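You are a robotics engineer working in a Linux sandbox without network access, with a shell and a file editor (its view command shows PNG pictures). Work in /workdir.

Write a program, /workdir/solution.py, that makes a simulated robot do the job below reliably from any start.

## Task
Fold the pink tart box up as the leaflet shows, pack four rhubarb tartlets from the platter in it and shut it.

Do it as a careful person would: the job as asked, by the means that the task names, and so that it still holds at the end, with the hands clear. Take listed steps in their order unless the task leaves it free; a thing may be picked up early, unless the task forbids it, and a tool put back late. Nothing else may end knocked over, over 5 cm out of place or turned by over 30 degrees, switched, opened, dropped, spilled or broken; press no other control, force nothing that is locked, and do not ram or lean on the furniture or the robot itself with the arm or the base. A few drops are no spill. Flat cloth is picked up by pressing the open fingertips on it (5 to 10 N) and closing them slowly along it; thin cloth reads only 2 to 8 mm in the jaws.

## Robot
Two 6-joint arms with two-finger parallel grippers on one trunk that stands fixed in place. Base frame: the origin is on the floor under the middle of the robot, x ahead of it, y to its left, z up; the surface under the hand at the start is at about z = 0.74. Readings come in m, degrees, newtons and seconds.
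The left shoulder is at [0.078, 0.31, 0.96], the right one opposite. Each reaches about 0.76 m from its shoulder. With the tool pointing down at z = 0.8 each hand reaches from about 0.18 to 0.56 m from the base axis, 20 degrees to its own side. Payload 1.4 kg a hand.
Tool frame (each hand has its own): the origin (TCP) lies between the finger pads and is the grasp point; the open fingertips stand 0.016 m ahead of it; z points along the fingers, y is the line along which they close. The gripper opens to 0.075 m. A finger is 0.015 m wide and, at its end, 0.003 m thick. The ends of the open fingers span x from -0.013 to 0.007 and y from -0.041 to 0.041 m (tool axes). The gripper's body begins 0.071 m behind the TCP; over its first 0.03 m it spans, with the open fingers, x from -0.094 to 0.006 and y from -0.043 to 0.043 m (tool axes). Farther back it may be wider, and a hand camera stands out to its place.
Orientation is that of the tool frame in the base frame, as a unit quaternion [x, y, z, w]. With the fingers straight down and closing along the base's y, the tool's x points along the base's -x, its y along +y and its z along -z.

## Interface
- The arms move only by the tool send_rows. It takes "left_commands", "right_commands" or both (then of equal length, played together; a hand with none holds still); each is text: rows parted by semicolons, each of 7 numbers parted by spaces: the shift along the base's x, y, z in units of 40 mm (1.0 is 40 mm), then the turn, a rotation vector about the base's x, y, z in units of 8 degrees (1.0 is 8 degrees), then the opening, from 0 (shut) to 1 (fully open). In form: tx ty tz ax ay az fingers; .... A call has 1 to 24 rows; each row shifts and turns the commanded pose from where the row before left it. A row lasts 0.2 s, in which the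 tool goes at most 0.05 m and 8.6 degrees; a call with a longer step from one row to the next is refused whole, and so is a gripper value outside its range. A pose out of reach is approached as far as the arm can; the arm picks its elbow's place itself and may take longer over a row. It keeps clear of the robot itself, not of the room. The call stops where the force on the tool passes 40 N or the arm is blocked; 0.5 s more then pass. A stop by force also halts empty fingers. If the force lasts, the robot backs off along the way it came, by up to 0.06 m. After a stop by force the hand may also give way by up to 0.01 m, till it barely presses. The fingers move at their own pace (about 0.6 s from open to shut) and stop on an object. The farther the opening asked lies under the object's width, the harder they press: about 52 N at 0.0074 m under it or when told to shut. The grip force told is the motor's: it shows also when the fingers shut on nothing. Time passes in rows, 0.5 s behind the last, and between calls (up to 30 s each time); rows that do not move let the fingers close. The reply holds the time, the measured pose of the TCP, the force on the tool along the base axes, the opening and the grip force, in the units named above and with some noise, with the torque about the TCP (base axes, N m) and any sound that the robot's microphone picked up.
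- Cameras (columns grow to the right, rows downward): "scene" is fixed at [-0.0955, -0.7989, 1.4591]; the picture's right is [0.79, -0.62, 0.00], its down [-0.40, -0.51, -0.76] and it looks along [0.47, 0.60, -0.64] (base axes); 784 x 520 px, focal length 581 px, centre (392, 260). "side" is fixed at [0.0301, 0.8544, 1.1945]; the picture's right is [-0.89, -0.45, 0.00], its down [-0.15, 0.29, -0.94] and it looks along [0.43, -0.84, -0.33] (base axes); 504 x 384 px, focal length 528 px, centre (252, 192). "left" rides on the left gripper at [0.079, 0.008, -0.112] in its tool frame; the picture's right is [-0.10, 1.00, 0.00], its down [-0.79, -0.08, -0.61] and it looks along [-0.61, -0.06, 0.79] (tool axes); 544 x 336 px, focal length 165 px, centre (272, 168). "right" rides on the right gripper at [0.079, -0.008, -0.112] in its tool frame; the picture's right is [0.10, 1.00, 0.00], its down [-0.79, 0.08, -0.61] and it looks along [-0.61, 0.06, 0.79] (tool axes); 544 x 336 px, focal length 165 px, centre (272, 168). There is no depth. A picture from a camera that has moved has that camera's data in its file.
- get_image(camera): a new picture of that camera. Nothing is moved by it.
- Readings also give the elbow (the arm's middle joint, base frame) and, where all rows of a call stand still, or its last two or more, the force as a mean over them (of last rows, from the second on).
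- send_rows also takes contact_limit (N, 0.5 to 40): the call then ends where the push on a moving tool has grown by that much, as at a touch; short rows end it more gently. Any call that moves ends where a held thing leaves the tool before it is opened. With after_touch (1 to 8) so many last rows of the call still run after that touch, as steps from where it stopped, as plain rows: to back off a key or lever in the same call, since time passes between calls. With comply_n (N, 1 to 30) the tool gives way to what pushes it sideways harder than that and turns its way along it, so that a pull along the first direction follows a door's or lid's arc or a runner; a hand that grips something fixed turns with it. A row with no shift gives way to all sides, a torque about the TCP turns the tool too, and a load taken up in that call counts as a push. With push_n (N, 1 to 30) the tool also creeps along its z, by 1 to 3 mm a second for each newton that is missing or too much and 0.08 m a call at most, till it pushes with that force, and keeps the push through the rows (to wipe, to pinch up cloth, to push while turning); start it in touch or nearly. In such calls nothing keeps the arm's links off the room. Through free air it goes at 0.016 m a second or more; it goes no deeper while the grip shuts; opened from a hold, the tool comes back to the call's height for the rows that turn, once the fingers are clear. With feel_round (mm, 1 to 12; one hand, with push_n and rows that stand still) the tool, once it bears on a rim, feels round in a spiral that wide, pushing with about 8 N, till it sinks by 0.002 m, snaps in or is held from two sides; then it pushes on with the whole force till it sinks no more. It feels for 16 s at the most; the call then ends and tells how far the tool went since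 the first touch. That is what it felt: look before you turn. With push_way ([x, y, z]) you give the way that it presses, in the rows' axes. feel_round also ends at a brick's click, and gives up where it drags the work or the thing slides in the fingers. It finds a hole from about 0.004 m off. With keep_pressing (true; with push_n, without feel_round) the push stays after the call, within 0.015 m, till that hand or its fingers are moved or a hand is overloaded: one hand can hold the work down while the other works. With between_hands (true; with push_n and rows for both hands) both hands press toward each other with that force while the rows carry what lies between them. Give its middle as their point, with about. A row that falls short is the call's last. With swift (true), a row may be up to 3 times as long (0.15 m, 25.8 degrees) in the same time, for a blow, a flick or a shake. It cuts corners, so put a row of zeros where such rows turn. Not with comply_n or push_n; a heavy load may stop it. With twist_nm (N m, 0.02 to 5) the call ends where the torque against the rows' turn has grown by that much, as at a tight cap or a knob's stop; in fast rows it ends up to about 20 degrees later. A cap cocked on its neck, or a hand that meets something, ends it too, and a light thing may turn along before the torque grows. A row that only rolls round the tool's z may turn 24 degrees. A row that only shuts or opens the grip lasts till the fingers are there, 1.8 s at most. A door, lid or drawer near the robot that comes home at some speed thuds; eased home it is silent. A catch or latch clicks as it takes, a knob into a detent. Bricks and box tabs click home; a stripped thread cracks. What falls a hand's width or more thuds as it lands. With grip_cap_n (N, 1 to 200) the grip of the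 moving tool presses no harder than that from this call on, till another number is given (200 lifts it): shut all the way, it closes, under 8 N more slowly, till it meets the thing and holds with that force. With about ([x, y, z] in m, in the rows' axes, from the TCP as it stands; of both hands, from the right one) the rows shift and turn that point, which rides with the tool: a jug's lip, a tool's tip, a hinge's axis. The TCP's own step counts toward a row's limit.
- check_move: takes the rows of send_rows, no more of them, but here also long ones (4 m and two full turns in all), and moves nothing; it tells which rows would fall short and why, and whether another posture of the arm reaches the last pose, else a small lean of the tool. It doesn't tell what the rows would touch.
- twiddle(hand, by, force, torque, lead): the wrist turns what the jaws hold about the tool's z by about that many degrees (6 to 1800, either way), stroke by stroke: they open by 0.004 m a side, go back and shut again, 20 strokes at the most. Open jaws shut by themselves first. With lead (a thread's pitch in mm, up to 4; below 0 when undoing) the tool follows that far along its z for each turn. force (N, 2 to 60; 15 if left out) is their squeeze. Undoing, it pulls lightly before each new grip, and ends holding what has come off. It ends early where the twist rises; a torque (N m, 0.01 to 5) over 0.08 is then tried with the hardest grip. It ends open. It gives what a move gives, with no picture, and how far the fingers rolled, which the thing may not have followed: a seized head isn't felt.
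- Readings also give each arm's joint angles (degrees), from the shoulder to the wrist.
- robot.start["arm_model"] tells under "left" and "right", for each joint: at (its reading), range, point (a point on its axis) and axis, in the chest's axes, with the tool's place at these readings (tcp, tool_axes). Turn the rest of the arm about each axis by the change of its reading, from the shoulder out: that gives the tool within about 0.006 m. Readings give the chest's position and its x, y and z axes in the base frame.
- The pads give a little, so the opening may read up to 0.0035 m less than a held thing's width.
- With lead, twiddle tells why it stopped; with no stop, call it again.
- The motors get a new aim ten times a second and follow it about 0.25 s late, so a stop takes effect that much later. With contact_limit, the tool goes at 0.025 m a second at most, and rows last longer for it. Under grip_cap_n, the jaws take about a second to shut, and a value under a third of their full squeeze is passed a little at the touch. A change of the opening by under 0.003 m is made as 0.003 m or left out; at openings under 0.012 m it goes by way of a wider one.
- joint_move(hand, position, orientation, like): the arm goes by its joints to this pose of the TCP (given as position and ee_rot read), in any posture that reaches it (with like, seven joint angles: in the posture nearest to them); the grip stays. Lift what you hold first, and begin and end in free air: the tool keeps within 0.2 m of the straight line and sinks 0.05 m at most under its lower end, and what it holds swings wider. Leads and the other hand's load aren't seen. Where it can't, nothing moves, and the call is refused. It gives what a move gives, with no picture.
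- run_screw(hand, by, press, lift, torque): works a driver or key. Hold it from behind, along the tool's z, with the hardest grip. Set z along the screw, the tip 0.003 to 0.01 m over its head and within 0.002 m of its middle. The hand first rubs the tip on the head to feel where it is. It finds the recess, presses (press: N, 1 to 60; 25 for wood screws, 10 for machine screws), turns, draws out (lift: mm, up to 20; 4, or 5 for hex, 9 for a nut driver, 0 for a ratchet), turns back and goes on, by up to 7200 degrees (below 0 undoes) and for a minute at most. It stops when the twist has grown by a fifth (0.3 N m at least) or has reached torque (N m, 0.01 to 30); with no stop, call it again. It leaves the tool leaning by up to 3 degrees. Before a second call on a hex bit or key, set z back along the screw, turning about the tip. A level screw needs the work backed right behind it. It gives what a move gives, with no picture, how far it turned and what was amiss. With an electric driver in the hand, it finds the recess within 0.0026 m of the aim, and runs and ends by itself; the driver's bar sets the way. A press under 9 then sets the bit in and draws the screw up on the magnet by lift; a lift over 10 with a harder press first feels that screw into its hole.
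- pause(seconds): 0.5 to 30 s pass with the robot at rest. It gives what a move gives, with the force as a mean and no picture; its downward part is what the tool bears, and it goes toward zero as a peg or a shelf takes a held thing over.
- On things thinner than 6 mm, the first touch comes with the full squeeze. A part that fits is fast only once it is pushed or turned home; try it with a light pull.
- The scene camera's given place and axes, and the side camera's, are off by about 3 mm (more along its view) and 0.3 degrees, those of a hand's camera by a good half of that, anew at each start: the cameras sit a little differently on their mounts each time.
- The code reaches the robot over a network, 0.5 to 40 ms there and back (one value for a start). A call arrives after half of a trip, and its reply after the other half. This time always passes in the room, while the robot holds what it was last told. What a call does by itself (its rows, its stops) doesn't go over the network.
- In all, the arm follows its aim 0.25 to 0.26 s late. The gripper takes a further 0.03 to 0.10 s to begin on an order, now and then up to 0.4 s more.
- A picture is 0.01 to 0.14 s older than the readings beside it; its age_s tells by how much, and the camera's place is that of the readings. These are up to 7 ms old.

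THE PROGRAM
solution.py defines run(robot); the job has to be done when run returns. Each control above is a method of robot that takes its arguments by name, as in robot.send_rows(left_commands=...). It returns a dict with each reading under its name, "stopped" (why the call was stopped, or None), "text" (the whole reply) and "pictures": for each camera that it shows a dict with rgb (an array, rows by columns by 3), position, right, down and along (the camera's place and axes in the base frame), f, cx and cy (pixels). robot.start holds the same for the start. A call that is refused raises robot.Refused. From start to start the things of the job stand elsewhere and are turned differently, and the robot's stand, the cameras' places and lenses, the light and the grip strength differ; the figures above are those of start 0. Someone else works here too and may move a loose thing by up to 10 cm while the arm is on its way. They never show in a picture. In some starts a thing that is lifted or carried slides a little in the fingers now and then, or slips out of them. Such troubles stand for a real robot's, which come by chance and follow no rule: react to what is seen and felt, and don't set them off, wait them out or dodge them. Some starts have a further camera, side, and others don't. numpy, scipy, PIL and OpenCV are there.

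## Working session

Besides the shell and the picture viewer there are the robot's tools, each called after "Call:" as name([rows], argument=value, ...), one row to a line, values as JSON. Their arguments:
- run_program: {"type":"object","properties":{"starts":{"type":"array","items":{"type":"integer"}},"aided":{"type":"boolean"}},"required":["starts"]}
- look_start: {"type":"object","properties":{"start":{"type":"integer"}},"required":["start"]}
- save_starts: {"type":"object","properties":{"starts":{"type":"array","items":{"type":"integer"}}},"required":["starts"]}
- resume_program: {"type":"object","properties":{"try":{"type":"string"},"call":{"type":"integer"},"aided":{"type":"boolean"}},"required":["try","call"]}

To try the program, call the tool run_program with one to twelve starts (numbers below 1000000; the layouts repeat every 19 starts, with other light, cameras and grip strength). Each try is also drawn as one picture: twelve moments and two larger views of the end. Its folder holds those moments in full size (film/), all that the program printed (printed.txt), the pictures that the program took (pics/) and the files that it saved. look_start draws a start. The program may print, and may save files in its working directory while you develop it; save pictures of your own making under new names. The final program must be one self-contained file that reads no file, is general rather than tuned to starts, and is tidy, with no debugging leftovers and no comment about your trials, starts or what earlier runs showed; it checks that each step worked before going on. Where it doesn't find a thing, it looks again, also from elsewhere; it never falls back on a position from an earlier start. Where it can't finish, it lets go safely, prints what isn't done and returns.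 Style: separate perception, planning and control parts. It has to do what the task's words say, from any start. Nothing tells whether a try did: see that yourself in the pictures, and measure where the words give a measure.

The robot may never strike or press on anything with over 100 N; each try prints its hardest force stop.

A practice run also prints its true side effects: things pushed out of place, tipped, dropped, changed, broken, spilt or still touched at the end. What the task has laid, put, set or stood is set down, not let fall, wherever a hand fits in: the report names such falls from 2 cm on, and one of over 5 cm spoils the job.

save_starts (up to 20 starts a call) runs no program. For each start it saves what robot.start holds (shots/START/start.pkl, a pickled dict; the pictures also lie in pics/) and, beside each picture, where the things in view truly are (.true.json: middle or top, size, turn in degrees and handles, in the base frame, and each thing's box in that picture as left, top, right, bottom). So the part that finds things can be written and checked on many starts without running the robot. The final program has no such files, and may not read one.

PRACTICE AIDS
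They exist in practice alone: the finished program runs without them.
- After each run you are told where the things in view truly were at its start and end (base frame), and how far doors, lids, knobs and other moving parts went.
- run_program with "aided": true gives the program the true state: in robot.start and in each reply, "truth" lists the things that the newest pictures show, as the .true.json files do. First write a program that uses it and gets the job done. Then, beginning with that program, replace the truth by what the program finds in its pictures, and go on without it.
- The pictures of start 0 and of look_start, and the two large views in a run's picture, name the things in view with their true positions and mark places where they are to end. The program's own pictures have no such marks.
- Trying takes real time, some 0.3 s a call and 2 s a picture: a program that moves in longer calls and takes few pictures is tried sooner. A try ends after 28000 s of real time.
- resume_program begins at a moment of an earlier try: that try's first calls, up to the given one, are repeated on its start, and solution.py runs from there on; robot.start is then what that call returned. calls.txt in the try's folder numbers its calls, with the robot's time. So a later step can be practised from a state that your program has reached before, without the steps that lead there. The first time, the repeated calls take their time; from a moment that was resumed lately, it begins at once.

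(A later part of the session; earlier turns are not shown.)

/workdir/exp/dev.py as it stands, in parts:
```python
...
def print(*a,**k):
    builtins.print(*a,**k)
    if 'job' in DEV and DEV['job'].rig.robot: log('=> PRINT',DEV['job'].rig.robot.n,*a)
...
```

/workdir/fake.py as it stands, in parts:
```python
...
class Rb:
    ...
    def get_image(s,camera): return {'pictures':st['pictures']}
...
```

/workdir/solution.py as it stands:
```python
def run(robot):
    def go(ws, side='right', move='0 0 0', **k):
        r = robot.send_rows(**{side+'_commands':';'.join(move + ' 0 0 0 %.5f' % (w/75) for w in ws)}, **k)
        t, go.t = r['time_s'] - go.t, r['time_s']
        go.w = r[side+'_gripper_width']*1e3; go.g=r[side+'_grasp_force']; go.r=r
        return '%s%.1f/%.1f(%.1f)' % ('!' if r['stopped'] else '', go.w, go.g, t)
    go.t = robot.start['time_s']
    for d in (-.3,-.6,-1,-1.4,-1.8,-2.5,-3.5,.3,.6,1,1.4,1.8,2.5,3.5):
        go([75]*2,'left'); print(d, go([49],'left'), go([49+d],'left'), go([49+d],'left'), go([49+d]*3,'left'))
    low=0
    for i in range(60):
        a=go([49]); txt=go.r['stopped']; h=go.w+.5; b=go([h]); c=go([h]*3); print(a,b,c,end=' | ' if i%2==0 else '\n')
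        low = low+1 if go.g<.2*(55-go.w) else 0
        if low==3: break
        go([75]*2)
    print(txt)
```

```bash
cd /workdir && cat src/f_control.py
```

```text
# =====================================================================================
# Control
# =====================================================================================

ROW_TIME = 0.2
WRIST_DELAY = np.array([0, 0, 0, 0.1, 0.1, 0.1])


class Hand:
    """One arm: its readings, its aim, and how far friction keeps each joint from its aim."""

    def __init__(self, side, tracker, reply):
        self.side, self.tracker, self.model = side, tracker, tracker.arms[side]
        self.motors, self.direction = None, np.zeros(6)
        self.read(reply)
        self.aim = self.motors.copy()
        self.lead = np.zeros(6)
        self.friction = np.radians([[0.27, 1.45, 0.95, 1.0, 0.95, 0.8]] * 2)
        self.opening = self.width
        self.goal = self.q
        self.holding = None
        self.adrift = False
        self.extra = np.zeros(6)

    def read(self, reply):
        side = self.side
        motors = np.radians(reply[f"{side}_joint angles"])[Arm.JOINTS]
        tool, jac = self.model.jacobian(motors)
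        rest = np.array(reply[f"{side}_position"]) - tool[:3, 3]
        motors += jac[:3].T @ np.linalg.solve(jac[:3] @ jac[:3].T + 0.04 * np.eye(3), rest)
        if self.motors is not None:
            change = motors - self.motors
            change[np.abs(change) < np.radians(0.12)] = 0
            self.direction = np.clip(self.direction + change / np.radians(0.2), -1, 1)
            self.tracker.arm_moved(side, change)
        self.motors = motors
        self.width = reply[f"{side}_gripper_width"]
        self.squeeze = reply[f"{side}_grasp_force"]

    @property
    def arm(self):
        return self.tracker.arm(self.side)

    @property
    def q(self):
        return self.motors + self.tracker.joint_error(self.side, self.motors, self.direction)

    @property
    def pose(self):
        return self.arm.forward(self.q)

    @property
    def target(self):
        return self.arm.forward(self.goal)

    def lag(self, tool):
        """How far the fingertips are from those of a tool pose."""
        return length(apply(self.pose, TIPS) - apply(tool, TIPS))

    def aims(self, path, pushes=None, at=TIPS):
        """Motor aims that make the arm follow true joint angles and push with given forces."""
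        result, before = [], self.goal
        for k, q in enumerate(path):
            change, before = q - before, q
            moving = np.abs(change) > np.radians(0.04)
            self.lead = np.where(moving, np.sign(change), self.lead)
            push = np.zeros(3) if pushes is None else pushes[k]
            lead, load = self.lead * (length(push) < 8), self.arm.strain(q, push, at)
            drag = np.where(lead > 0, self.friction[0], self.friction[1]) * lead
            ahead = (path[k + 1] - q) / ROW_TIME * WRIST_DELAY if k + 1 < len(path) else 0
            result.append(q - self.tracker.joint_error(self.side, q, lead) + drag + load + ahead)
        self.goal = path[-1]
        return result

    def learn_friction(self):
        """After a free move, the distance of each joint from its aim is its friction."""
        lag = (self.aim - self.motors) * self.lead
        for j in np.flatnonzero(self.lead * self.direction > 0.5):
            row = 0 if self.lead[j] > 0 else 1
            self.friction[row, j] += 0.4 * (np.clip(lag[j], -0.003, 0.045) - self.friction[row, j])

    def rows(self, aims, openings):
        rows = []
        for aim, opening in zip(aims, openings):
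            step = difference(self.model.forward(self.aim), self.model.forward(aim))
            values = [*step[:3] / 0.04, *np.degrees(step[3:]) / 8, min(1, opening / FULL_OPEN)]
            rows.append(" ".join(f"{v:.5f}" for v in values))
            self.aim, self.opening = aim, opening
        return ";".join(rows)


class Rig:
    """Both arms and the cameras."""

    def __init__(self, robot):
        self.robot = robot
        start = robot.start
        chest = pose(np.array(start["chest axes"]).T, np.round(start["chest position"], 3))
        self.tracker = Tracker({s: Arm(start["arm_model"][s], chest) for s in SIDES})
        self.hands = {side: Hand(side, self.tracker, start) for side in SIDES}
        self.reply, self.heard = start, ""

    def take(self, reply):
        self.reply = reply
        self.heard += reply.get("heard") or ""
        for hand in self.hands.values():
            hand.read(reply)

    def picture(self, name):
        data = self.robot.get_image(camera=name)["pictures"][name]
        joints = {side: (hand.motors.copy(), hand.direction.copy()) for side, hand in self.hands.items()}
        return self.masked(Picture(name, data, joints))

    def masked(self, picture):
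        """Mark the robot, as it stands now, in a picture."""
        centres, radii = map(np.concatenate, zip(*(h.arm.balls(h.q, h.width) for h in self.hands.values())))
        picture.hide(centres, radii + 0.003, self.tracker.camera(picture)[0])
        return picture

    def send(self, hand, aims, opening=None, tries=3, **options):
        """Send motor aims, one a row; long steps are split. False if the arm was stopped."""
        openings = np.broadcast_to(hand.opening if opening is None else opening, len(aims))
        steps, start, before = [], hand.aim, hand.aim
        for aim, width in zip(aims, openings):
            aim = np.clip(aim, hand.model.low + 0.005, hand.model.high - 0.005)
            step = difference(hand.model.forward(before), hand.model.forward(aim))
            count = 1 + int(max(np.linalg.norm(step[:3]) / 0.048, np.linalg.norm(step[3:]) / 0.145))
            steps += [(before + (aim - before) * (i + 1) / count, width) for i in range(count)]
            before = aim
        for first in range(0, len(steps), 24):
            rows = hand.rows(*zip(*steps[first:first + 24]))
            self.take(self.robot.send_rows(**{f"{hand.side}_commands": rows}, **options))
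            stop, short = self.reply["stopped"], re.search(r"row (\d+):[^;]*; short by ([\d.]+) m", self.reply["text"])
            if short and not stop:
                reached = first + int(short[1]) - (float(short[2]) > 0.005)
                hand.aim, hand.goal, hand.adrift = steps[reached - 1][0] if reached else start, hand.q, True
                return False
            if stop:
                hand.aim, hand.goal = hand.motors.copy(), hand.q
                other = self.other(hand)
                hand.adrift = other.adrift = True
                kept, other.aim = other.aim, other.motors.copy()
                if other.holding and tries:
                    self.send(other, [kept], tries=0)
                row = re.search(r"row (\d+)", stop)
                if row and tries > 1 and "force" not in stop:
                    left = steps[first + int(row[1]) - ("held thing" in stop):]
                    return bool(left) and self.send(hand, *zip(*left), tries - 1, **options)
                return False
        return True

    def anchor(self, hand):
        """After a stop or a row that fell short the commanded pose is not known; a joint move sets it anew."""
        tool = hand.model.forward(hand.motors)
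        hand.aim, hand.adrift = hand.motors.copy(), False
        self.take(self.robot.joint_move(
            hand=hand.side, position=tool[:3, 3].tolist(),
            orientation=Rotation.from_matrix(tool[:3, :3]).as_quat().tolist(),
            like=np.insert(np.degrees(hand.motors), 2, 0).tolist()))
        hand.goal = hand.q

    def follow(self, hand, path, opening=None, pushes=None, rest=0, firmly=False, at=TIPS, **options):
        """Go through true postures, one a row, and stay for `rest` rows. False if the arm was stopped."""
        if not firmly:
            hand.extra = np.zeros(6)
        aims = [aim + hand.extra for aim in hand.aims(path, pushes, at)]
        openings = list(np.broadcast_to(hand.opening if opening is None else opening, len(aims)))
        done = self.send(hand, aims + aims[-1:] * rest, openings + openings[-1:] * rest, **options)
        hand.goal = path[-1] if done else hand.q
        return done

    def settle(self, hand, goal, tolerance=0.0018, tries=4):
        """Work the fingertips in free air up to a pose; the sticky big joints move least."""
        for _ in range(tries):
            hand.learn_friction()
            tool, jac = hand.arm.jacobian(hand.q)
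            error = apply(goal, TIP * Z) - apply(tool, TIP * Z)
            if np.linalg.norm(error) < tolerance:
                break
            hand.goal = hand.q
            if np.linalg.norm(error) > 0.007:
                target = hand.arm.solve(goal)[0]
            else:
                ease = np.array([0.3, 0, 0.6, 1, 1, 0])
                step = ease * (jac[:3].T @ np.linalg.solve(
                    jac[:3] * ease @ jac[:3].T + 3e-4 * np.eye(3), error))
                target = hand.q + step * (np.abs(step) > np.radians(0.08))
            self.nudge(hand, target - hand.q)
        hand.goal = hand.q

    def nudge(self, hand, change):
        """Turn some joints a little, by aiming just beyond their friction."""
        lead = np.where(change != 0, np.sign(change), hand.lead)
        fresh = hand.motors + change + np.where(lead > 0, *hand.friction) * lead
        self.send(hand, [np.where(change != 0, fresh, hand.aim)] * 2)
        hand.lead = lead

    def glide(self, hand, tools, opening=None, push=None, step=0.01, degrees=6.0, **options):
        """Straight lines through poses, with one opening and push for all or one for each."""
        tools = np.reshape(tools, (-1, 4, 4))
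        pushes = np.broadcast_to(0.0 if push is None else push, (len(tools), 3))
        legs = [line(a, b, step, degrees) for a, b in zip([hand.target, *tools], tools)]
        before = [hand.target, *itertools.chain(*legs)][-2]
        last = difference(before, tools[-1])
        if length(last[:3]) + 0.18 * length(last[3:]) > 0.008:
            legs[-1][-1:] = [moved(before, share * last) for share in (0.55, 0.85, 1)]
        counts = [len(leg) for leg in legs]
        path, margin = hand.arm.solve(np.concatenate(legs))
        if margin.min() < -12:
            raise Stuck(f"the {hand.side} hand does not reach")
        path = np.clip(path, hand.arm.low, hand.arm.high)
        if np.ndim(opening):
            before = [hand.opening, *opening]
            opening = np.concatenate([np.linspace(a, b, n + 1)[1:] * (b > 0)
                                      for a, b, n in zip(before, opening, counts)])
        return self.follow(hand, path, opening, np.repeat(pushes, counts, 0), **options)

    def insist(self, hand, tool, opening=None, push=None, most=14, tolerance=0.004, tries=2):
        """Reach a pose against a springy load by aiming beyond it, with `most` newtons."""
        for _ in range(tries):
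            if not self.glide(hand, tool, opening, push, firmly=True):
                return False
            hand.extra = hand.extra + hand.goal - hand.q
            jacobian = hand.arm.jacobian(hand.q)[1]
            force = np.linalg.lstsq(jacobian[:3].T, hand.extra * Arm.STIFFNESS, rcond=None)[0]
            hand.extra *= min(1, most / (length(force) + 1e-9))
            if length(apply(hand.pose, TIP * Z) - apply(tool, TIP * Z)) < tolerance:
                return True
        return False

    def relax(self, hand):
        """Aim at where the arm is, so that it pushes no more."""
        self.send(hand, [hand.motors] * 2)
        hand.goal = hand.q

    def grip(self, hand, opening, rows=2, **options):
        return self.send(hand, [hand.aim] * rows, opening, **options)

    def wait(self, seconds):
        self.take(self.robot.pause(seconds=seconds))

    def other(self, hand):
        return self.hands[SIDES[1 - SIDES.index(hand.side)]]
```

```bash
cd /workdir && cat runs/109_start229/printed.txt | cut -c1-220; ls runs | tail -20; grep -n "TART" src/*.py | head -40
```

```text
-0.3 48.8/0.1(0.9) 48.8/0.0(0.7) 48.8/0.1(0.7) 48.8/0.1(1.1)
-0.6 48.8/0.1(0.9) 48.8/0.1(0.7) 48.8/0.0(0.8) 48.8/0.2(1.1)
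-1 48.8/0.0(0.9) 48.8/0.0(0.6) 48.8/0.2(0.8) 48.8/0.1(1.1)
-1.4 48.8/0.1(0.9) 48.8/0.0(0.7) 48.8/0.1(0.7) 48.8/0.0(1.1)
-1.8 48.8/0.2(0.9) 48.8/0.1(0.7) 48.8/0.1(0.7) 48.8/0.1(1.1)
-2.5 48.8/0.0(0.9) 45.8/0.0(0.7) 45.8/0.1(0.7) 45.8/0.1(1.1)
-3.5 48.8/0.1(0.9) 45.8/0.1(0.7) 45.8/0.1(0.7) 45.8/0.1(1.1)
0.3 48.8/0.2(0.9) 48.8/0.0(0.7) 48.8/0.1(0.7) 48.8/0.0(1.1)
0.6 48.8/0.0(0.9) 48.8/0.0(0.7) 48.8/0.0(0.7) 48.8/0.3(1.1)
1 48.8/0.1(0.9) 48.8/0.1(0.7) 48.8/0.1(0.7) 48.8/0.1(1.1)
1.4 48.8/0.1(0.9) 48.8/0.0(0.8) 48.8/0.1(0.6) 48.8/0.0(1.1)
1.8 48.8/0.1(0.9) 51.8/0.0(0.7) 51.8/0.0(0.7) 51.8/0.1(1.1)
2.5 48.8/0.0(0.9) 51.8/0.0(0.7) 51.8/0.0(0.7) 51.8/0.1(1.1)
3.5 48.8/0.1(0.9) 52.8/0.0(0.7) 52.8/0.1(0.7) 52.8/0.0(1.1)
49.8/1.7(1.6) 48.6/3.4(1.5) 48.6/3.2(1.1) | !46.6/4.0(0.8) 46.6/4.8(0.7) 46.6/4.2(1.1)
!49.0/2.3(1.2) 49.0/2.7(0.7) 49.0/2.1(1.1) | !47.7/3.9(1.0) 47.7/3.7(0.7) 47.7/3.6(1.1)
!47.0/3.3(0.9) 47.2/3.8(0.7) 47.2/3.7(1.1) | 46.6/38.2(1.6) 47.4/3.2(1.3) 47.4/2.0(1.1)
49.4/12.4(1.6) 50.6/7.2(1.2) !49.9/1.6(0.4) | !47.4/1.9(1.0) 47.4/1.9(0.7) 47.4/2.4(1.1)
49.8/13.0(1.6) 50.1/0.2(1.2) 50.6/2.9(1.1) | !49.0/1.0(1.0) 49.0/2.1(0.7) 49.0/2.6(1.1)
!47.8/2.2(0.9) 47.8/2.2(0.7) 47.8/2.1(1.1) | 49.3/2.3(0.9) 49.3/1.8(0.7) 49.3/2.2(1.1)
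!47.8/1.7(1.0) 47.8/1.5(0.7) 47.8/1.8(1.1) | !47.5/1.5(0.8) 47.5/2.0(0.7) 47.5/1.7(1.1)
!49.0/1.7(1.0) 49.0/1.7(0.7) 48.8/2.1(1.1) | !47.7/1.9(0.9) 47.7/2.6(0.7) 47.7/2.4(1.1)
!49.0/1.6(1.1) 49.0/1.5(0.7) 49.0/1.2(1.1) | !47.8/1.2(0.9) 47.8/1.8(0.7) 47.8/1.7(1.1)
!47.8/1.8(0.9) 47.8/2.0(0.7) 47.8/1.8(1.1) | !49.1/1.5(1.2) 49.1/2.7(0.7) 49.3/1.6(1.1)
!48.2/1.6(1.3) 48.2/1.6(0.7) 48.2/1.4(1.1) | !47.8/2.1(0.9) 47.8/1.8(0.7) 47.8/1.5(1.1)
!47.8/1.6(0.8) 47.8/2.0(0.7) 47.8/2.4(1.1) | !47.7/1.6(0.8) 47.7/1.8(0.7) 47.7/1.4(1.1)
!49.0/2.0(1.0) 49.0/1.9(0.7) 49.0/1.4(1.1) | 47.8/1.8(1.1) 47.8/2.3(0.7) 47.8/1.6(1.1)
!49.1/1.5(1.1) 49.1/1.8(0.7) 49.3/1.9(1.1) | !47.8/2.2(0.9) 47.8/1.5(0.7) 47.8/1.4(1.1)
!46.4/6.7(1.2) !46.2/2.8(1.1) 46.2/2.9(1.1) | !47.7/1.6(0.9) 47.7/1.7(0.7) 47.7/2.6(1.1)
!49.0/1.8(1.2) 49.0/0.8(0.7) 49.0/1.4(1.1) | !47.7/4.4(0.9) 48.3/1.9(1.2) !48.3/1.8(0.5)
!47.7/1.5(1.0) 47.7/2.4(0.7) 47.7/1.9(1.1) | !48.8/1.8(1.0) 48.8/1.4(0.7) 48.8/1.0(1.1)
!47.7/1.9(0.9) 47.7/2.3(0.7) 47.7/2.5(1.2) | !48.8/1.1(1.0) 48.8/1.2(0.7) 48.8/1.9(1.1)
!49.0/0.4(1.1) 49.0/1.3(0.7) 49.0/1.0(1.1) | !47.8/1.5(0.9) 47.8/2.0(0.7) 47.8/2.1(1.1)
!47.7/1.3(1.0) 47.7/1.9(0.7) 47.7/2.2(1.1) | !48.8/1.0(1.0) 48.8/1.3(0.7) 49.0/1.5(1.1)
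!47.7/2.1(1.0) 47.7/2.2(0.7) 47.7/1.9(1.1) | !49.0/0.5(1.1) 49.0/1.4(0.7) 49.0/1.5(1.1)
!47.5/1.9(1.0) 47.5/2.4(0.7) 47.5/1.8(1.1) | !48.6/1.3(1.0) 48.8/1.1(0.7) 48.8/1.7(1.1)
!47.8/1.8(0.9) 47.8/1.5(0.7) 47.8/1.9(1.1) | !47.8/2.1(0.9) 47.8/1.9(0.7) 47.8/1.6(1.1)
!47.7/1.6(1.0) 47.8/2.4(0.7) 47.8/1.9(1.1) | !47.8/1.4(0.8) 47.8/1.8(0.7) 47.8/1.7(1.1)
!49.0/1.2(1.1) 49.0/0.8(0.7) 49.0/1.0(1.1) | !47.8/1.5(0.9) 47.8/1.9(0.7) 47.8/1.7(1.1)
!47.7/2.2(1.0) 47.7/1.8(0.7) 47.7/2.5(1.1) | !48.8/1.1(1.0) 48.8/0.8(0.7) 48.8/1.7(1.1)
!47.8/1.6(0.9) 47.8/1.7(0.7) 47.8/2.0(1.1) | !47.7/1.8(1.0) 47.7/1.9(0.7) 47.7/1.9(1.1)
!49.0/0.4(1.0) 49.0/1.0(0.7) 49.0/1.5(1.1) | !47.7/2.3(1.0) 47.7/1.9(0.7) 47.7/2.0(1.1)
!47.8/1.4(1.0) 47.8/2.6(0.7) 47.8/1.8(1.1) | !47.8/2.0(1.0) 47.8/2.6(0.7) 47.8/2.5(1.1)
!47.8/1.7(0.9) 47.8/2.2(0.7) 47.8/1.6(1.1) | !49.0/0.8(1.1) 49.0/1.3(0.7) 49.0/0.8(1.1)
stopped in row 1 (right hand): the held thing left the tool; the commanded pose is now the measured one
107_start222
107_start223
107_start224
107_start226
107_start227
107_start47
107_start60
108_start228
108_start229
108_start230
108_start231
108_start232
108_start233
108_start234
108_start235
108_start236
108_start237
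108_start238
108_start239
109_start229
src/d_vision4.py:1:TART_RADIUS, TART_HEIGHT, PLATTER = 0.0275, 0.023, 0.008
src/d_vision4.py:38:    pixels, shown = plan.pixels(picture, frame, base + TART_HEIGHT)
src/d_vision4.py:56:    pixels, shown = plan.pixels(picture, frame, spot[2] + TART_HEIGHT)
src/d_vision4.py:67:    beside = np.maximum(length(offsets[..., :2]) - TART_RADIUS, 0)
src/d_vision4.py:68:    return np.hypot(beside, np.maximum(offsets[..., 2] - TART_HEIGHT, 0)).min(-1, initial=1.0)
src/d_vision5.py:60:                (beside, height - PLATTER - TART_HEIGHT), (inside - self.SILL_DEPTH, self.SILL_HEIGHT - height)]
src/e_plan2.py:322:TART_GRIPS, TART_OPENING, CARRY_HEIGHT = (0.049, 0.0465), 0.065, 0.068
src/i_job.py:34:        for width in TART_GRIPS:
src/i_job.py:39:            rig.grip(hand, TART_OPENING)
src/i_job.py:57:        rig.glide(hand, [hand.target] * 2 + [above], TART_OPENING, step=0.015)
src/i_job.py:258:            steps = [tart_step(self.angles, SPOTS[index], np.delete(SPOTS, index, 0), TART_OPENING,
```

```bash
cd /workdir && cat > exp/probe_head.py <<'EOF'
import collections
def setup(robot):
    def go(ws, side='right', move='0 0 0', **k):
        r = robot.send_rows(**{side+'_commands':';'.join(move + ' 0 0 0 %.5f' % (w/75) for w in ws)}, **k)
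        go.dt, go.t = r['time_s'] - go.t, r['time_s']
        go.w = r[side+'_gripper_width']*1e3; go.g=r[side+'_grasp_force']; go.r=r
        return '%s%.1f/%.1f(%.1f)' % ('!' if r['stopped'] else '', go.w, go.g, go.dt)
    go.t = robot.start['time_s']
    return go
EOF
cat exp/probe_head.py > solution.py; cat >> solution.py <<'EOF'
def run(robot):
    go = setup(robot)
    for order in (53, 52, 51, 50):
        out=[]
        for i in range(16):
            out.append(go([order])); 
            go([75]*2)
        print(order, ' '.join(out))
EOF
```

```text
(no output)
```

Call:
resume_program(try="108_start229", call=495)

```text
start 229: the program ran to its end; ended at 1047 s after 128 calls; force stops 0; side effects: none; picture: runs/110_start229/film.png
truly, at the start (base frame, m): pink tart box middle [0.315, -0.185, 0.741], turned -179.0 degrees; rhubarb tartlet middle [0.262, 0.155, 0.76], turned 71.0 degrees; pink tart box inside top [0.315, -0.187, 0.743], turned -179.0 degrees; rhubarb tartlet middle [0.323, 0.227, 0.76], turned -3.0 degrees; rhubarb tartlet middle [0.39, 0.171, 0.76], turned -40.0 degrees; rhubarb tartlet middle [0.329, 0.099, 0.76], turned 34.0 degrees; platter middle [0.326, 0.163, 0.744], turned 140.0 degrees; pink tart box front wall middle [0.313, -0.068, 0.741], turned to -0.0 degrees (shut 90.0, open 0.0); pink tart box wall top middle [0.312, -0.04, 0.741], turned to -0.0 degrees (shut 90.0, open 0.0); pink tart box inner wall middle [0.311, -0.012, 0.741], turned to 0.0 degrees (shut 90.0, open 0.0); pink tart box right front ear middle [0.201, -0.07, 0.741], turned to -0.0 degrees (shut 90.0, open 0.0); pink tart box left front ear middle [0.424, -0.065, 0.741], turned to -0.0 degrees (shut 90.0, open 0.0);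 pink tart box right side middle [0.204, -0.187, 0.741], turned to 0.0 degrees (shut 90.0, open 0.0); pink tart box left side middle [0.427, -0.182, 0.741], turned to 0.0 degrees (shut 90.0, open 0.0); pink tart box back wall middle [0.318, -0.302, 0.741], turned to -0.0 degrees (shut 90.0, open 0.0); pink tart box right back ear middle [0.207, -0.304, 0.741], turned to 0.0 degrees (shut 90.0, open 0.0)
truly, at the end (base frame, m): pink tart box middle [0.398, -0.146, 0.741], turned -168.0 degrees; rhubarb tartlet middle [0.445, -0.179, 0.755], turned -85.0 degrees; pink tart box inside top [0.398, -0.148, 0.743], turned -168.0 degrees; rhubarb tartlet middle [0.323, 0.227, 0.76], turned -3.0 degrees; rhubarb tartlet middle [0.331, 0.098, 0.76], turned 38.0 degrees; rhubarb tartlet middle [0.262, 0.155, 0.76], turned 71.0 degrees; platter middle [0.326, 0.163, 0.744], turned 140.0 degrees; pink tart box front wall middle [0.379, -0.056, 0.767], turned to 89.4 degrees (shut 90.0, open 0.0); pink tart box wall top middle [0.379, -0.06, 0.792], turned to 87.8 degrees (shut 90.0, open 0.0); pink tart box inner wall middle [0.38, -0.063, 0.767], turned to 91.4 degrees (shut 90.0, open 0.0); pink tart box right side middle [0.313, -0.164, 0.767], turned to 89.5 degrees (shut 90.0, open 0.0); pink tart box left side middle [0.483, -0.128, 0.767], turned to 89.1 degrees (shut 90.0, open 0.0); pink tart box right back ear middle [0.359, -0.243, 0.767], turned to 93.1 degrees (shut 90.0, open 0.0); pink tart box left back ear middle [0.474, -0.219, 0.767], turned to 91.1 degrees (shut 90.0, open 0.0); gift crate middle [0.495, 0.57, 0.76], turned -90.0 degrees; pink tart box back wall middle [0.422, -0.255, 0.757], turned to 38.1 degrees (shut 90.0, open 0.0)
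truly, parts that move: pink tart box front wall turns from 90 (shut) to 0 (open) degrees: -0 at the start, -0 to 89.4 on the way, 89.4 at the end; pink tart box wall top turns from 90 (shut) to 0 (open) degrees: -0 at the start, -0 to 87.8 on the way, 87.8 at the end; pink tart box inner wall turns from 90 (shut) to 0 (open) degrees: 0 at the start, 0 to 91.4 on the way, 91.4 at the end; pink tart box right front ear turns from 90 (shut) to 0 (open) degrees: -0 at the start, -0 to -0 on the way, -0 at the end; pink tart box left front ear turns from 90 (shut) to 0 (open) degrees: -0 at the start, -0 to -0 on the way, -0 at the end; pink tart box right side turns from 90 (shut) to 0 (open) degrees: 0 at the start, 0 to 89.5 on the way, 89.5 at the end; pink tart box left side turns from 90 (shut) to 0 (open) degrees: 0 at the start, 0 to 89.1 on the way, 89.1 at the end; pink tart box back wall turns from 90 (shut) to 0 (open) degrees: -0 at the start, -0 to 38.1 on the way, 38.1 at the end
53 51.4/1.6(1.1) 51.4/1.1(1.1) 51.4/0.7(1.1) 53.6/0.7(1.6) 52.6/0.6(0.9) 53.0/1.2(0.8) 53.0/1.0(0.8) 53.4/0.4(1.6) 52.6/0.7(0.9) 52.6/1.2(0.9) 52.8/0.6(0.9) 53.0/0.6(0.9) 54.2/0.1(1.6) 53.1/0.1(1.3) 54.1/0.1(1.6) 53.1/0.4(1.5)
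52 !50.9/0.9(0.9) !51.8/1.0(1.0) !52.3/0.1(0.8) 50.6/1.2(1.1) 51.8/1.9(0.8) 52.0/1.4(1.1) 51.8/1.4(1.6) 52.2/2.3(0.9) !51.0/2.8(0.9) !50.9/2.6(0.9) 52.3/1.1(1.4) 52.6/2.3(1.6) 51.8/1.7(0.9) 52.0/0.2(1.9) 51.8/1.0(1.3) 52.2/1.2(1.1)
51 !49.6/2.2(0.9) !51.0/2.7(1.0) !49.8/1.6(1.3) !51.2/2.9(1.1) !50.6/2.7(0.9) !50.4/2.7(1.0) !50.4/2.1(1.0) !50.2/1.6(0.8) !50.4/2.4(0.9) !50.6/2.5(1.0) !49.8/1.8(0.9) !50.9/1.6(1.0) !49.6/1.8(0.9) !50.9/1.5(0.9) 51.2/2.2(0.8) !44.5/7.3(0.9)
50 !49.9/1.2(1.0) 49.4/1.2(1.6) 49.8/7.8(1.6) !49.9/2.0(1.0) !47.8/2.8(0.9) 47.8/3.0(0.9) 48.2/2.5(0.9) 49.3/0.5(1.6) 47.2/34.5(1.6) !49.8/0.9(1.0) 48.6/1.9(1.1) !49.8/0.9(1.1) 48.3/1.9(0.9) !48.6/1.8(0.9) !49.8/1.1(1.0) 48.6/1.5(0.9)
```

```bash
cd /workdir; grep -c grip_cap solution_108.py; cat exp/probe_head.py > solution.py; cat >> solution.py <<'EOF'
import numpy as np
def run(robot):
    go = setup(robot)
    def tart():
        r = robot.get_image(camera='right'); p=np.array(r['right_position']) if 'right_position' in r else np.array(go.r['right_position'])
        ts=[t for t in r['truth'] if 'tartlet' in str(t.get('name',t))]
        m=min((np.array(t['middle']) for t in ts), key=lambda m: np.linalg.norm(m[:2]-p[:2]))
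        return np.round((m-p)*1e3).astype(int).tolist(), round(m[2]*1e3)
    print(tart())
    for order in (51.5, 52.5, 53.5, 54.2):
        a=go([order]); b=go([order]); c=go([order]*2, move='0 0 0.25'); t1=tart()
        d=go([order]*1, move='0 0 0.5'); go([order]*2, move='0.7 0 0'); go([order]*2, move='-0.7 0 0'); e=go([order]*1, move='0 0 -0.5'); t2=tart()
        go([order]*2, move='0 0 -0.25'); go([75]*2)
        print(order, a,b,c,t1,d,e,t2)
EOF
```

```text
0
```

Call:
resume_program(try="108_start229", call=495, aided=true)

```text
start 229: the program crashed; ended at 905 s after 1 calls; force stops 0; side effects: none; picture: runs/111_start229/film.png
truly, at the start (base frame, m): pink tart box middle [0.315, -0.185, 0.741], turned -179.0 degrees; rhubarb tartlet middle [0.262, 0.155, 0.76], turned 71.0 degrees; pink tart box inside top [0.315, -0.187, 0.743], turned -179.0 degrees; rhubarb tartlet middle [0.323, 0.227, 0.76], turned -3.0 degrees; rhubarb tartlet middle [0.39, 0.171, 0.76], turned -40.0 degrees; rhubarb tartlet middle [0.329, 0.099, 0.76], turned 34.0 degrees; platter middle [0.326, 0.163, 0.744], turned 140.0 degrees; pink tart box front wall middle [0.313, -0.068, 0.741], turned to -0.0 degrees (shut 90.0, open 0.0); pink tart box wall top middle [0.312, -0.04, 0.741], turned to -0.0 degrees (shut 90.0, open 0.0); pink tart box inner wall middle [0.311, -0.012, 0.741], turned to 0.0 degrees (shut 90.0, open 0.0); pink tart box right front ear middle [0.201, -0.07, 0.741], turned to -0.0 degrees (shut 90.0, open 0.0); pink tart box left front ear middle [0.424, -0.065, 0.741], turned to -0.0 degrees (shut 90.0, open 0.0); pink tart box right side middle [0.204, -0.187, 0.741], turned to 0.0 degrees (shut 90.0, open 0.0); pink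 tart box left side middle [0.427, -0.182, 0.741], turned to 0.0 degrees (shut 90.0, open 0.0); pink tart box back wall middle [0.318, -0.302, 0.741], turned to -0.0 degrees (shut 90.0, open 0.0); pink tart box right back ear middle [0.207, -0.304, 0.741], turned to 0.0 degrees (shut 90.0, open 0.0)
truly, at the end (base frame, m): pink tart box middle [0.398, -0.146, 0.741], turned -168.0 degrees; rhubarb tartlet middle [0.445, -0.179, 0.755], turned -85.0 degrees; pink tart box inside top [0.398, -0.148, 0.743], turned -168.0 degrees; rhubarb tartlet middle [0.323, 0.227, 0.76], turned -3.0 degrees; rhubarb tartlet middle [0.329, 0.099, 0.76], turned 34.0 degrees; rhubarb tartlet middle [0.262, 0.155, 0.76], turned 71.0 degrees; platter middle [0.326, 0.163, 0.744], turned 140.0 degrees; pink tart box front wall middle [0.379, -0.056, 0.767], turned to 89.4 degrees (shut 90.0, open 0.0); pink tart box wall top middle [0.379, -0.06, 0.792], turned to 87.8 degrees (shut 90.0, open 0.0); pink tart box inner wall middle [0.38, -0.063, 0.767], turned to 91.4 degrees (shut 90.0, open 0.0); pink tart box right side middle [0.313, -0.164, 0.767], turned to 89.5 degrees (shut 90.0, open 0.0); pink tart box left side middle [0.483, -0.128, 0.767], turned to 89.1 degrees (shut 90.0, open 0.0); pink tart box right back ear middle [0.359, -0.243, 0.767], turned to 93.1 degrees (shut 90.0, open 0.0); pink tart box left back ear middle [0.474, -0.219, 0.767], turned to 91.1 degrees (shut 90.0, open 0.0); gift crate middle [0.495, 0.57, 0.76], turned -90.0 degrees; pink tart box back wall middle [0.422, -0.255, 0.757], turned to 38.1 degrees (shut 90.0, open 0.0)
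truly, parts that move: pink tart box front wall turns from 90 (shut) to 0 (open) degrees: -0 at the start, -0 to 89.4 on the way, 89.4 at the end; pink tart box wall top turns from 90 (shut) to 0 (open) degrees: -0 at the start, -0 to 87.8 on the way, 87.8 at the end; pink tart box inner wall turns from 90 (shut) to 0 (open) degrees: 0 at the start, 0 to 91.4 on the way, 91.4 at the end; pink tart box right front ear turns from 90 (shut) to 0 (open) degrees: -0 at the start, -0 to -0 on the way, -0 at the end; pink tart box left front ear turns from 90 (shut) to 0 (open) degrees: -0 at the start, -0 to -0 on the way, -0 at the end; pink tart box right side turns from 90 (shut) to 0 (open) degrees: 0 at the start, 0 to 89.5 on the way, 89.5 at the end; pink tart box left side turns from 90 (shut) to 0 (open) degrees: 0 at the start, 0 to 89.1 on the way, 89.1 at the end; pink tart box back wall turns from 90 (shut) to 0 (open) degrees: -0 at the start, -0 to 38.1 on the way, 38.1 at the end
Traceback (most recent call last):
  File "solution.py", line 18, in run
    print(tart())
          ~~~~^^
  File "solution.py", line 14, in tart
    r = robot.get_image(camera='right'); p=np.array(r['right_position']) if 'right_position' in r else np.array(go.r['right_position'])
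                                                                                                                ^^^^
AttributeError: 'function' object has no attribute 'r'
```

```bash
cd /workdir && sed -i "s/    go.t = robot.start\['time_s'\]/    go.t = robot.start['time_s']; go.r = robot.start/" exp/probe_head.py solution.py && cat shots/62/pics/*scene*.true.json 2>/dev/null | head -c 700; grep -n "truth" exp/dev.py | head; tail -18 solution.py
```

```text
{"time_s": 0.0, "things": [{"name": "pink tart box", "centre": [0.291, -0.227, 0.741], "size": [0.173, 0.183, 0.003], "yaw": 149.0, "tilt": 0, "foot_top_z": [0.74, 0.743], "box": [366, 228, 470, 305]}, {"name": "rhubarb tartlet", "centre": [0.31, 0.145, 0.76], "size": [0.055, 0.055, 0.024], "yaw": -41.0, "tilt": 0, "foot_top_z": [0.748, 0.771]}, {"name": "pink tart box inside", "top": [0.291, -0.229, 0.743], "size": [0.146, 0.146], "yaw": 149.0}, {"name": "rhubarb tartlet", "centre": [0.232, 0.104, 0.76], "size": [0.055, 0.055, 0.024], "yaw": -78.0, "tilt": 0, "foot_top_z": [0.748, 0.771]}, {"name": "rhubarb tartlet", "centre": [0.354, 0.062, 0.76], "size": [0.055, 0.055, 0.024], "yaw": -1156:def truth_of(r):
8:    for t in r.get('truth') or []:
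19:            for t in r.get('truth') or []:
24:                if not kk.startswith(('left_','right_','chest','left joints','right joints')) and kk not in('text','time_s','truth','pictures','taken','stops so far') and not kk.startswith('stopped in') and v and (DEV.get(kk)!=v or not kk.startswith('hardest')) and not DEV.update({kk:v}): log('   !',s.n,kk[:30],str(v).replace('stopped in ','')[:200])
55:        r=rig.robot.last; p.file=f'p{rig.robot.n:04d}_{name}.pk'; p.truth=truth_of(r); DEV['pics'].append(p); del DEV['pics'][:-4]
56:        pickle.dump((name,r['pictures'][name],p.joints,p.widths,p.truth,flat(rig.tracker,{})),open(p.file,'wb'))
65:    for p in ps: b=p.truth[0] or b; a.update(p.truth[1])
85:    b,a=truth_of(rig.robot.last); old=DEV[key]; ch={k:v for k,v in a.items() if abs(v-old.get(k,0))>tol}; old.update(ch)
        go.w = r[side+'_gripper_width']*1e3; go.g=r[side+'_grasp_force']; go.r=r
        return '%s%.1f/%.1f(%.1f)' % ('!' if r['stopped'] else '', go.w, go.g, go.dt)
    go.t = robot.start['time_s']; go.r = robot.start
    return go
import numpy as np
def run(robot):
    go = setup(robot)
    def tart():
        r = robot.get_image(camera='right'); p=np.array(r['right_position']) if 'right_position' in r else np.array(go.r['right_position'])
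        ts=[t for t in r['truth'] if 'tartlet' in str(t.get('name',t))]
        m=min((np.array(t['middle']) for t in ts), key=lambda m: np.linalg.norm(m[:2]-p[:2]))
        return np.round((m-p)*1e3).astype(int).tolist(), round(m[2]*1e3)
    print(tart())
    for order in (51.5, 52.5, 53.5, 54.2):
        a=go([order]); b=go([order]); c=go([order]*2, move='0 0 0.25'); t1=tart()
        d=go([order]*1, move='0 0 0.5'); go([order]*2, move='0.7 0 0'); go([order]*2, move='-0.7 0 0'); e=go([order]*1, move='0 0 -0.5'); t2=tart()
        go([order]*2, move='0 0 -0.25'); go([75]*2)
        print(order, a,b,c,t1,d,e,t2)
```

```bash
cd /workdir && sed -i "s/t\['middle'\]/t['centre']/" solution.py && python3 -m py_compile solution.py && echo ok
```

```text
ok
```

Call:
resume_program(try="108_start229", call=495, aided=true)

```text
start 229: the program ran to its end; ended at 936 s after 45 calls; force stops 0; side effects: none; picture: runs/112_start229/film.png
truly, at the start (base frame, m): pink tart box middle [0.315, -0.185, 0.741], turned -179.0 degrees; rhubarb tartlet middle [0.262, 0.155, 0.76], turned 71.0 degrees; pink tart box inside top [0.315, -0.187, 0.743], turned -179.0 degrees; rhubarb tartlet middle [0.323, 0.227, 0.76], turned -3.0 degrees; rhubarb tartlet middle [0.39, 0.171, 0.76], turned -40.0 degrees; rhubarb tartlet middle [0.329, 0.099, 0.76], turned 34.0 degrees; platter middle [0.326, 0.163, 0.744], turned 140.0 degrees; pink tart box front wall middle [0.313, -0.068, 0.741], turned to -0.0 degrees (shut 90.0, open 0.0); pink tart box wall top middle [0.312, -0.04, 0.741], turned to -0.0 degrees (shut 90.0, open 0.0); pink tart box inner wall middle [0.311, -0.012, 0.741], turned to 0.0 degrees (shut 90.0, open 0.0); pink tart box right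 front ear middle [0.201, -0.07, 0.741], turned to -0.0 degrees (shut 90.0, open 0.0); pink tart box left front ear middle [0.424, -0.065, 0.741], turned to -0.0 degrees (shut 90.0, open 0.0); pink tart box right side middle [0.204, -0.187, 0.741], turned to 0.0 degrees (shut 90.0, open 0.0); pink tart box left side middle [0.427, -0.182, 0.741], turned to 0.0 degrees (shut 90.0, open 0.0); pink tart box back wall middle [0.318, -0.302, 0.741], turned to -0.0 degrees (shut 90.0, open 0.0); pink tart box right back ear middle [0.207, -0.304, 0.741], turned to 0.0 degrees (shut 90.0, open 0.0)
truly, at the end (base frame, m): pink tart box middle [0.398, -0.146, 0.741], turned -168.0 degrees; rhubarb tartlet middle [0.445, -0.179, 0.755], turned -85.0 degrees; pink tart box inside top [0.398, -0.148, 0.743], turned -168.0 degrees; rhubarb tartlet middle [0.311, 0.102, 0.76], turned 35.0 degrees; rhubarb tartlet middle [0.323, 0.227, 0.76], turned -3.0 degrees; rhubarb tartlet middle [0.262, 0.155, 0.76], turned 71.0 degrees; platter middle [0.326, 0.163, 0.744], turned 140.0 degrees; pink tart box front wall middle [0.379, -0.056, 0.767], turned to 89.4 degrees (shut 90.0, open 0.0); pink tart box wall top middle [0.379, -0.06, 0.792], turned to 87.8 degrees (shut 90.0, open 0.0); pink tart box inner wall middle [0.38, -0.063, 0.767], turned to 91.4 degrees (shut 90.0, open 0.0); pink tart box right side middle [0.313, -0.164, 0.767], turned to 89.5 degrees (shut 90.0, open 0.0); pink tart box left side middle [0.483, -0.128, 0.767], turned to 89.1 degrees (shut 90.0, open 0.0); pink tart box right back ear middle [0.359, -0.243, 0.767], turned to 93.1 degrees (shut 90.0, open 0.0); pink tart box left back ear middle [0.474, -0.219, 0.767], turned to 91.1 degrees (shut 90.0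, open 0.0); gift crate middle [0.495, 0.57, 0.76], turned -90.0 degrees; pink tart box back wall middle [0.422, -0.255, 0.757], turned to 38.1 degrees (shut 90.0, open 0.0)
truly, parts that move: pink tart box front wall turns from 90 (shut) to 0 (open) degrees: -0 at the start, -0 to 89.4 on the way, 89.4 at the end; pink tart box wall top turns from 90 (shut) to 0 (open) degrees: -0 at the start, -0 to 87.8 on the way, 87.8 at the end; pink tart box inner wall turns from 90 (shut) to 0 (open) degrees: 0 at the start, 0 to 91.4 on the way, 91.4 at the end; pink tart box right front ear turns from 90 (shut) to 0 (open) degrees: -0 at the start, -0 to -0 on the way, -0 at the end; pink tart box left front ear turns from 90 (shut) to 0 (open) degrees: -0 at the start, -0 to -0 on the way, -0 at the end; pink tart box right side turns from 90 (shut) to 0 (open) degrees: 0 at the start, 0 to 89.5 on the way, 89.5 at the end; pink tart box left side turns from 90 (shut) to 0 (open) degrees: 0 at the start, 0 to 89.1 on the way, 89.1 at the end; pink tart box back wall turns from 90 (shut) to 0 (open) degrees: -0 at the start, -0 to 38.1 on the way, 38.1 at the end
([-8, 10, -19], 760)
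51.5 !50.1/1.9(1.0) 50.1/1.9(0.7) 50.1/1.8(0.9) ([-8, 10, -20], 761) 50.1/1.3(0.7) 50.1/2.2(0.7) ([-9, 9, -20], 781)
52.5 53.0/0.0(0.9) 53.0/0.0(0.7) 53.0/0.0(0.9) ([-8, 13, -35], 760) 53.0/0.0(0.7) 53.0/0.0(0.7) ([-5, 16, -46], 760)
53.5 53.0/0.2(0.9) 53.0/0.0(0.7) 53.0/0.1(0.9) ([-6, 14, -32], 760) 53.0/0.0(0.7) 53.0/0.1(0.7) ([-4, 18, -45], 760)
54.2 54.1/0.1(0.9) 54.1/0.1(0.7) 54.1/0.1(0.9) ([-6, 13, -34], 760) 54.1/0.1(0.7) 54.1/0.1(0.6) ([-4, 19, -44], 760)
```

```bash
cd /workdir && cat exp/probe_head.py > solution.py; cat >> solution.py <<'EOF'
import numpy as np
def run(robot):
    go = setup(robot)
    def p1(): go([58]); go([51])
    def p2(): go([58]); go([54.5]); go([51])
    def p3(): go([51.5])
    def p4():
        go([57]); go([53.5])
        if go.w>52: go([go.w-2.2])
    def p5(): go([66,62,58,54.5,51])
    res=collections.defaultdict(list)
    for i in range(36):
        for p in (p1,p2,p3,p4,p5):
            p(); a=(go.w,go.g,go.dt,bool(go.r['stopped'])); go([go.w+.8]); res[p.__name__].append(a+(go.w,go.g,go.dt)); go([70])
    for k,v in res.items():
        v=np.array(v,float); print(k,'stops',int(v[:,3].sum()),'long',int((v[:,2]>np.median(v[:,2])+.3).sum()),'g>4',int((v[:,1]>4).sum()),'freeze moved',int((abs(v[:,4]-v[:,0])>.3).sum()),'freeze long',int((v[:,6]>.85).sum()))
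        print('  w',sorted(collections.Counter(np.round(v[:,0]*2)/2).items()).__repr__().replace('np.float64','').replace(' ',''),'g by third',[round(float(np.median(x)),1) for x in np.array_split(v[:,5],3)])
EOF
```

```text
(no output)
```

Call:
resume_program(try="108_start229", call=495)

```text
start 229: the program ran to its end; ended at 1566 s after 719 calls; force stops 0; side effects: none; picture: runs/113_start229/film.png
truly, at the start (base frame, m): pink tart box middle [0.315, -0.185, 0.741], turned -179.0 degrees; rhubarb tartlet middle [0.262, 0.155, 0.76], turned 71.0 degrees; pink tart box inside top [0.315, -0.187, 0.743], turned -179.0 degrees; rhubarb tartlet middle [0.323, 0.227, 0.76], turned -3.0 degrees; rhubarb tartlet middle [0.39, 0.171, 0.76], turned -40.0 degrees; rhubarb tartlet middle [0.329, 0.099, 0.76], turned 34.0 degrees; platter middle [0.326, 0.163, 0.744], turned 140.0 degrees; pink tart box front wall middle [0.313, -0.068, 0.741], turned to -0.0 degrees (shut 90.0, open 0.0); pink tart box wall top middle [0.312, -0.04, 0.741], turned to -0.0 degrees (shut 90.0, open 0.0); pink tart box inner wall middle [0.311, -0.012, 0.741], turned to 0.0 degrees (shut 90.0, open 0.0); pink tart box right front ear middle [0.201, -0.07, 0.741], turned to -0.0 degrees (shut 90.0, open 0.0); pink tart box left front ear middle [0.424, -0.065, 0.741], turned to -0.0 degrees (shut 90.0, open 0.0); pink tart box right side middle [0.204, -0.187, 0.741], turned to 0.0 degrees (shut 90.0, open 0.0); pink tart box left side middle [0.427, -0.182, 0.741], turned to 0.0 degrees (shut 90.0, open 0.0); pink tart box back wall middle [0.318, -0.302, 0.741], turned to -0.0 degrees (shut 90.0, open 0.0); pink tart box right back ear middle [0.207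, -0.304, 0.741], turned to 0.0 degrees (shut 90.0, open 0.0)
truly, at the end (base frame, m): pink tart box middle [0.398, -0.146, 0.741], turned -168.0 degrees; rhubarb tartlet middle [0.445, -0.179, 0.755], turned -85.0 degrees; pink tart box inside top [0.398, -0.148, 0.743], turned -168.0 degrees; rhubarb tartlet middle [0.323, 0.227, 0.76], turned -3.0 degrees; rhubarb tartlet middle [0.336, 0.099, 0.76], turned 39.0 degrees; rhubarb tartlet middle [0.262, 0.155, 0.76], turned 71.0 degrees; platter middle [0.326, 0.163, 0.744], turned 140.0 degrees; pink tart box front wall middle [0.379, -0.056, 0.767], turned to 89.4 degrees (shut 90.0, open 0.0); pink tart box wall top middle [0.379, -0.06, 0.792], turned to 87.8 degrees (shut 90.0, open 0.0); pink tart box inner wall middle [0.38, -0.063, 0.767], turned to 91.4 degrees (shut 90.0, open 0.0); pink tart box right side middle [0.313, -0.164, 0.767], turned to 89.5 degrees (shut 90.0, open 0.0); pink tart box left side middle [0.483, -0.128, 0.767], turned to 89.1 degrees (shut 90.0, open 0.0); pink tart box right back ear middle [0.359, -0.243, 0.767], turned to 93.1 degrees (shut 90.0, open 0.0); pink tart box left back ear middle [0.474, -0.219, 0.767], turned to 91.1 degrees (shut 90.0, open 0.0); pink tart box back wall middle [0.422, -0.255, 0.757], turned to 38.1 degrees (shut 90.0, open 0.0); gift crate middle [0.495, 0.57, 0.76], turned -90.0 degrees
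truly, parts that move: pink tart box front wall turns from 90 (shut) to 0 (open) degrees: -0 at the start, -0 to 89.4 on the way, 89.4 at the end; pink tart box wall top turns from 90 (shut) to 0 (open) degrees: -0 at the start, -0 to 87.8 on the way, 87.8 at the end; pink tart box inner wall turns from 90 (shut) to 0 (open) degrees: 0 at the start, 0 to 91.4 on the way, 91.4 at the end; pink tart box right front ear turns from 90 (shut) to 0 (open) degrees: -0 at the start, -0 to -0 on the way, -0 at the end; pink tart box left front ear turns from 90 (shut) to 0 (open) degrees: -0 at the start, -0 to -0 on the way, -0 at the end; pink tart box right side turns from 90 (shut) to 0 (open) degrees: 0 at the start, 0 to 89.5 on the way, 89.5 at the end; pink tart box left side turns from 90 (shut) to 0 (open) degrees: 0 at the start, 0 to 89.1 on the way, 89.1 at the end; pink tart box back wall turns from 90 (shut) to 0 (open) degrees: -0 at the start, -0 to 38.1 on the way, 38.1 at the end
p1 stops 25 long 0 g>4 1 freeze moved 3 freeze long 1
  w [((48.5),1),((49.0),1),((49.5),5),((50.0),6),((51.0),18),((51.5),5)] g by third [1.9, 1.4, 0.7]
p2 stops 20 long 0 g>4 1 freeze moved 4 freeze long 2
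  w [((48.5),2),((49.0),1),((49.5),11),((50.0),4),((50.5),5),((51.0),7),((51.5),6)] g by third [1.9, 1.6, 0.9]
p3 stops 13 long 4 g>4 0 freeze moved 3 freeze long 1
  w [((50.0),9),((50.5),8),((51.0),5),((51.5),11),((52.0),3)] g by third [1.5, 1.2, 0.6]
p4 stops 0 long 4 g>4 0 freeze moved 0 freeze long 0
  w [((49.5),6),((50.0),20),((50.5),4),((51.0),5),((51.5),1)] g by third [1.8, 1.6, 0.7]
p5 stops 26 long 2 g>4 2 freeze moved 3 freeze long 3
  w [((48.0),1),((49.5),4),((50.0),10),((50.5),3),((51.0),12),((51.5),6)] g by third [1.6, 1.3, 0.6]
```

```bash
cd /workdir; cat exp/probe_head.py > solution.py; cat >> solution.py <<'EOF'
import numpy as np
def run(robot):
    go = setup(robot)
    res=collections.defaultdict(list)
    for i in range(30):
        for s in (58,58.5,59):
            tr=[go([s])]; odd=False
            while go.w>(50.5 if i%5 else 48) and len(tr)<8:
                w=go.w; tr.append(go([w-2.2])); odd|=go.dt>.95 or abs(w-go.w-2.9)>.4 or bool(go.r['stopped'])
            if odd or i<2: print(i,s,*tr)
            if i%5: res[s].append((go.w,go.g))
            go([70])
    for k,v in res.items():
        v=np.array(v); print(k,v[:,0].min(),np.median(v[:,0]),v[:,0].max(),[round(float(np.median(x)),1) for x in np.array_split(v[:,1],3)])
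EOF
```

```text
(no output)
```

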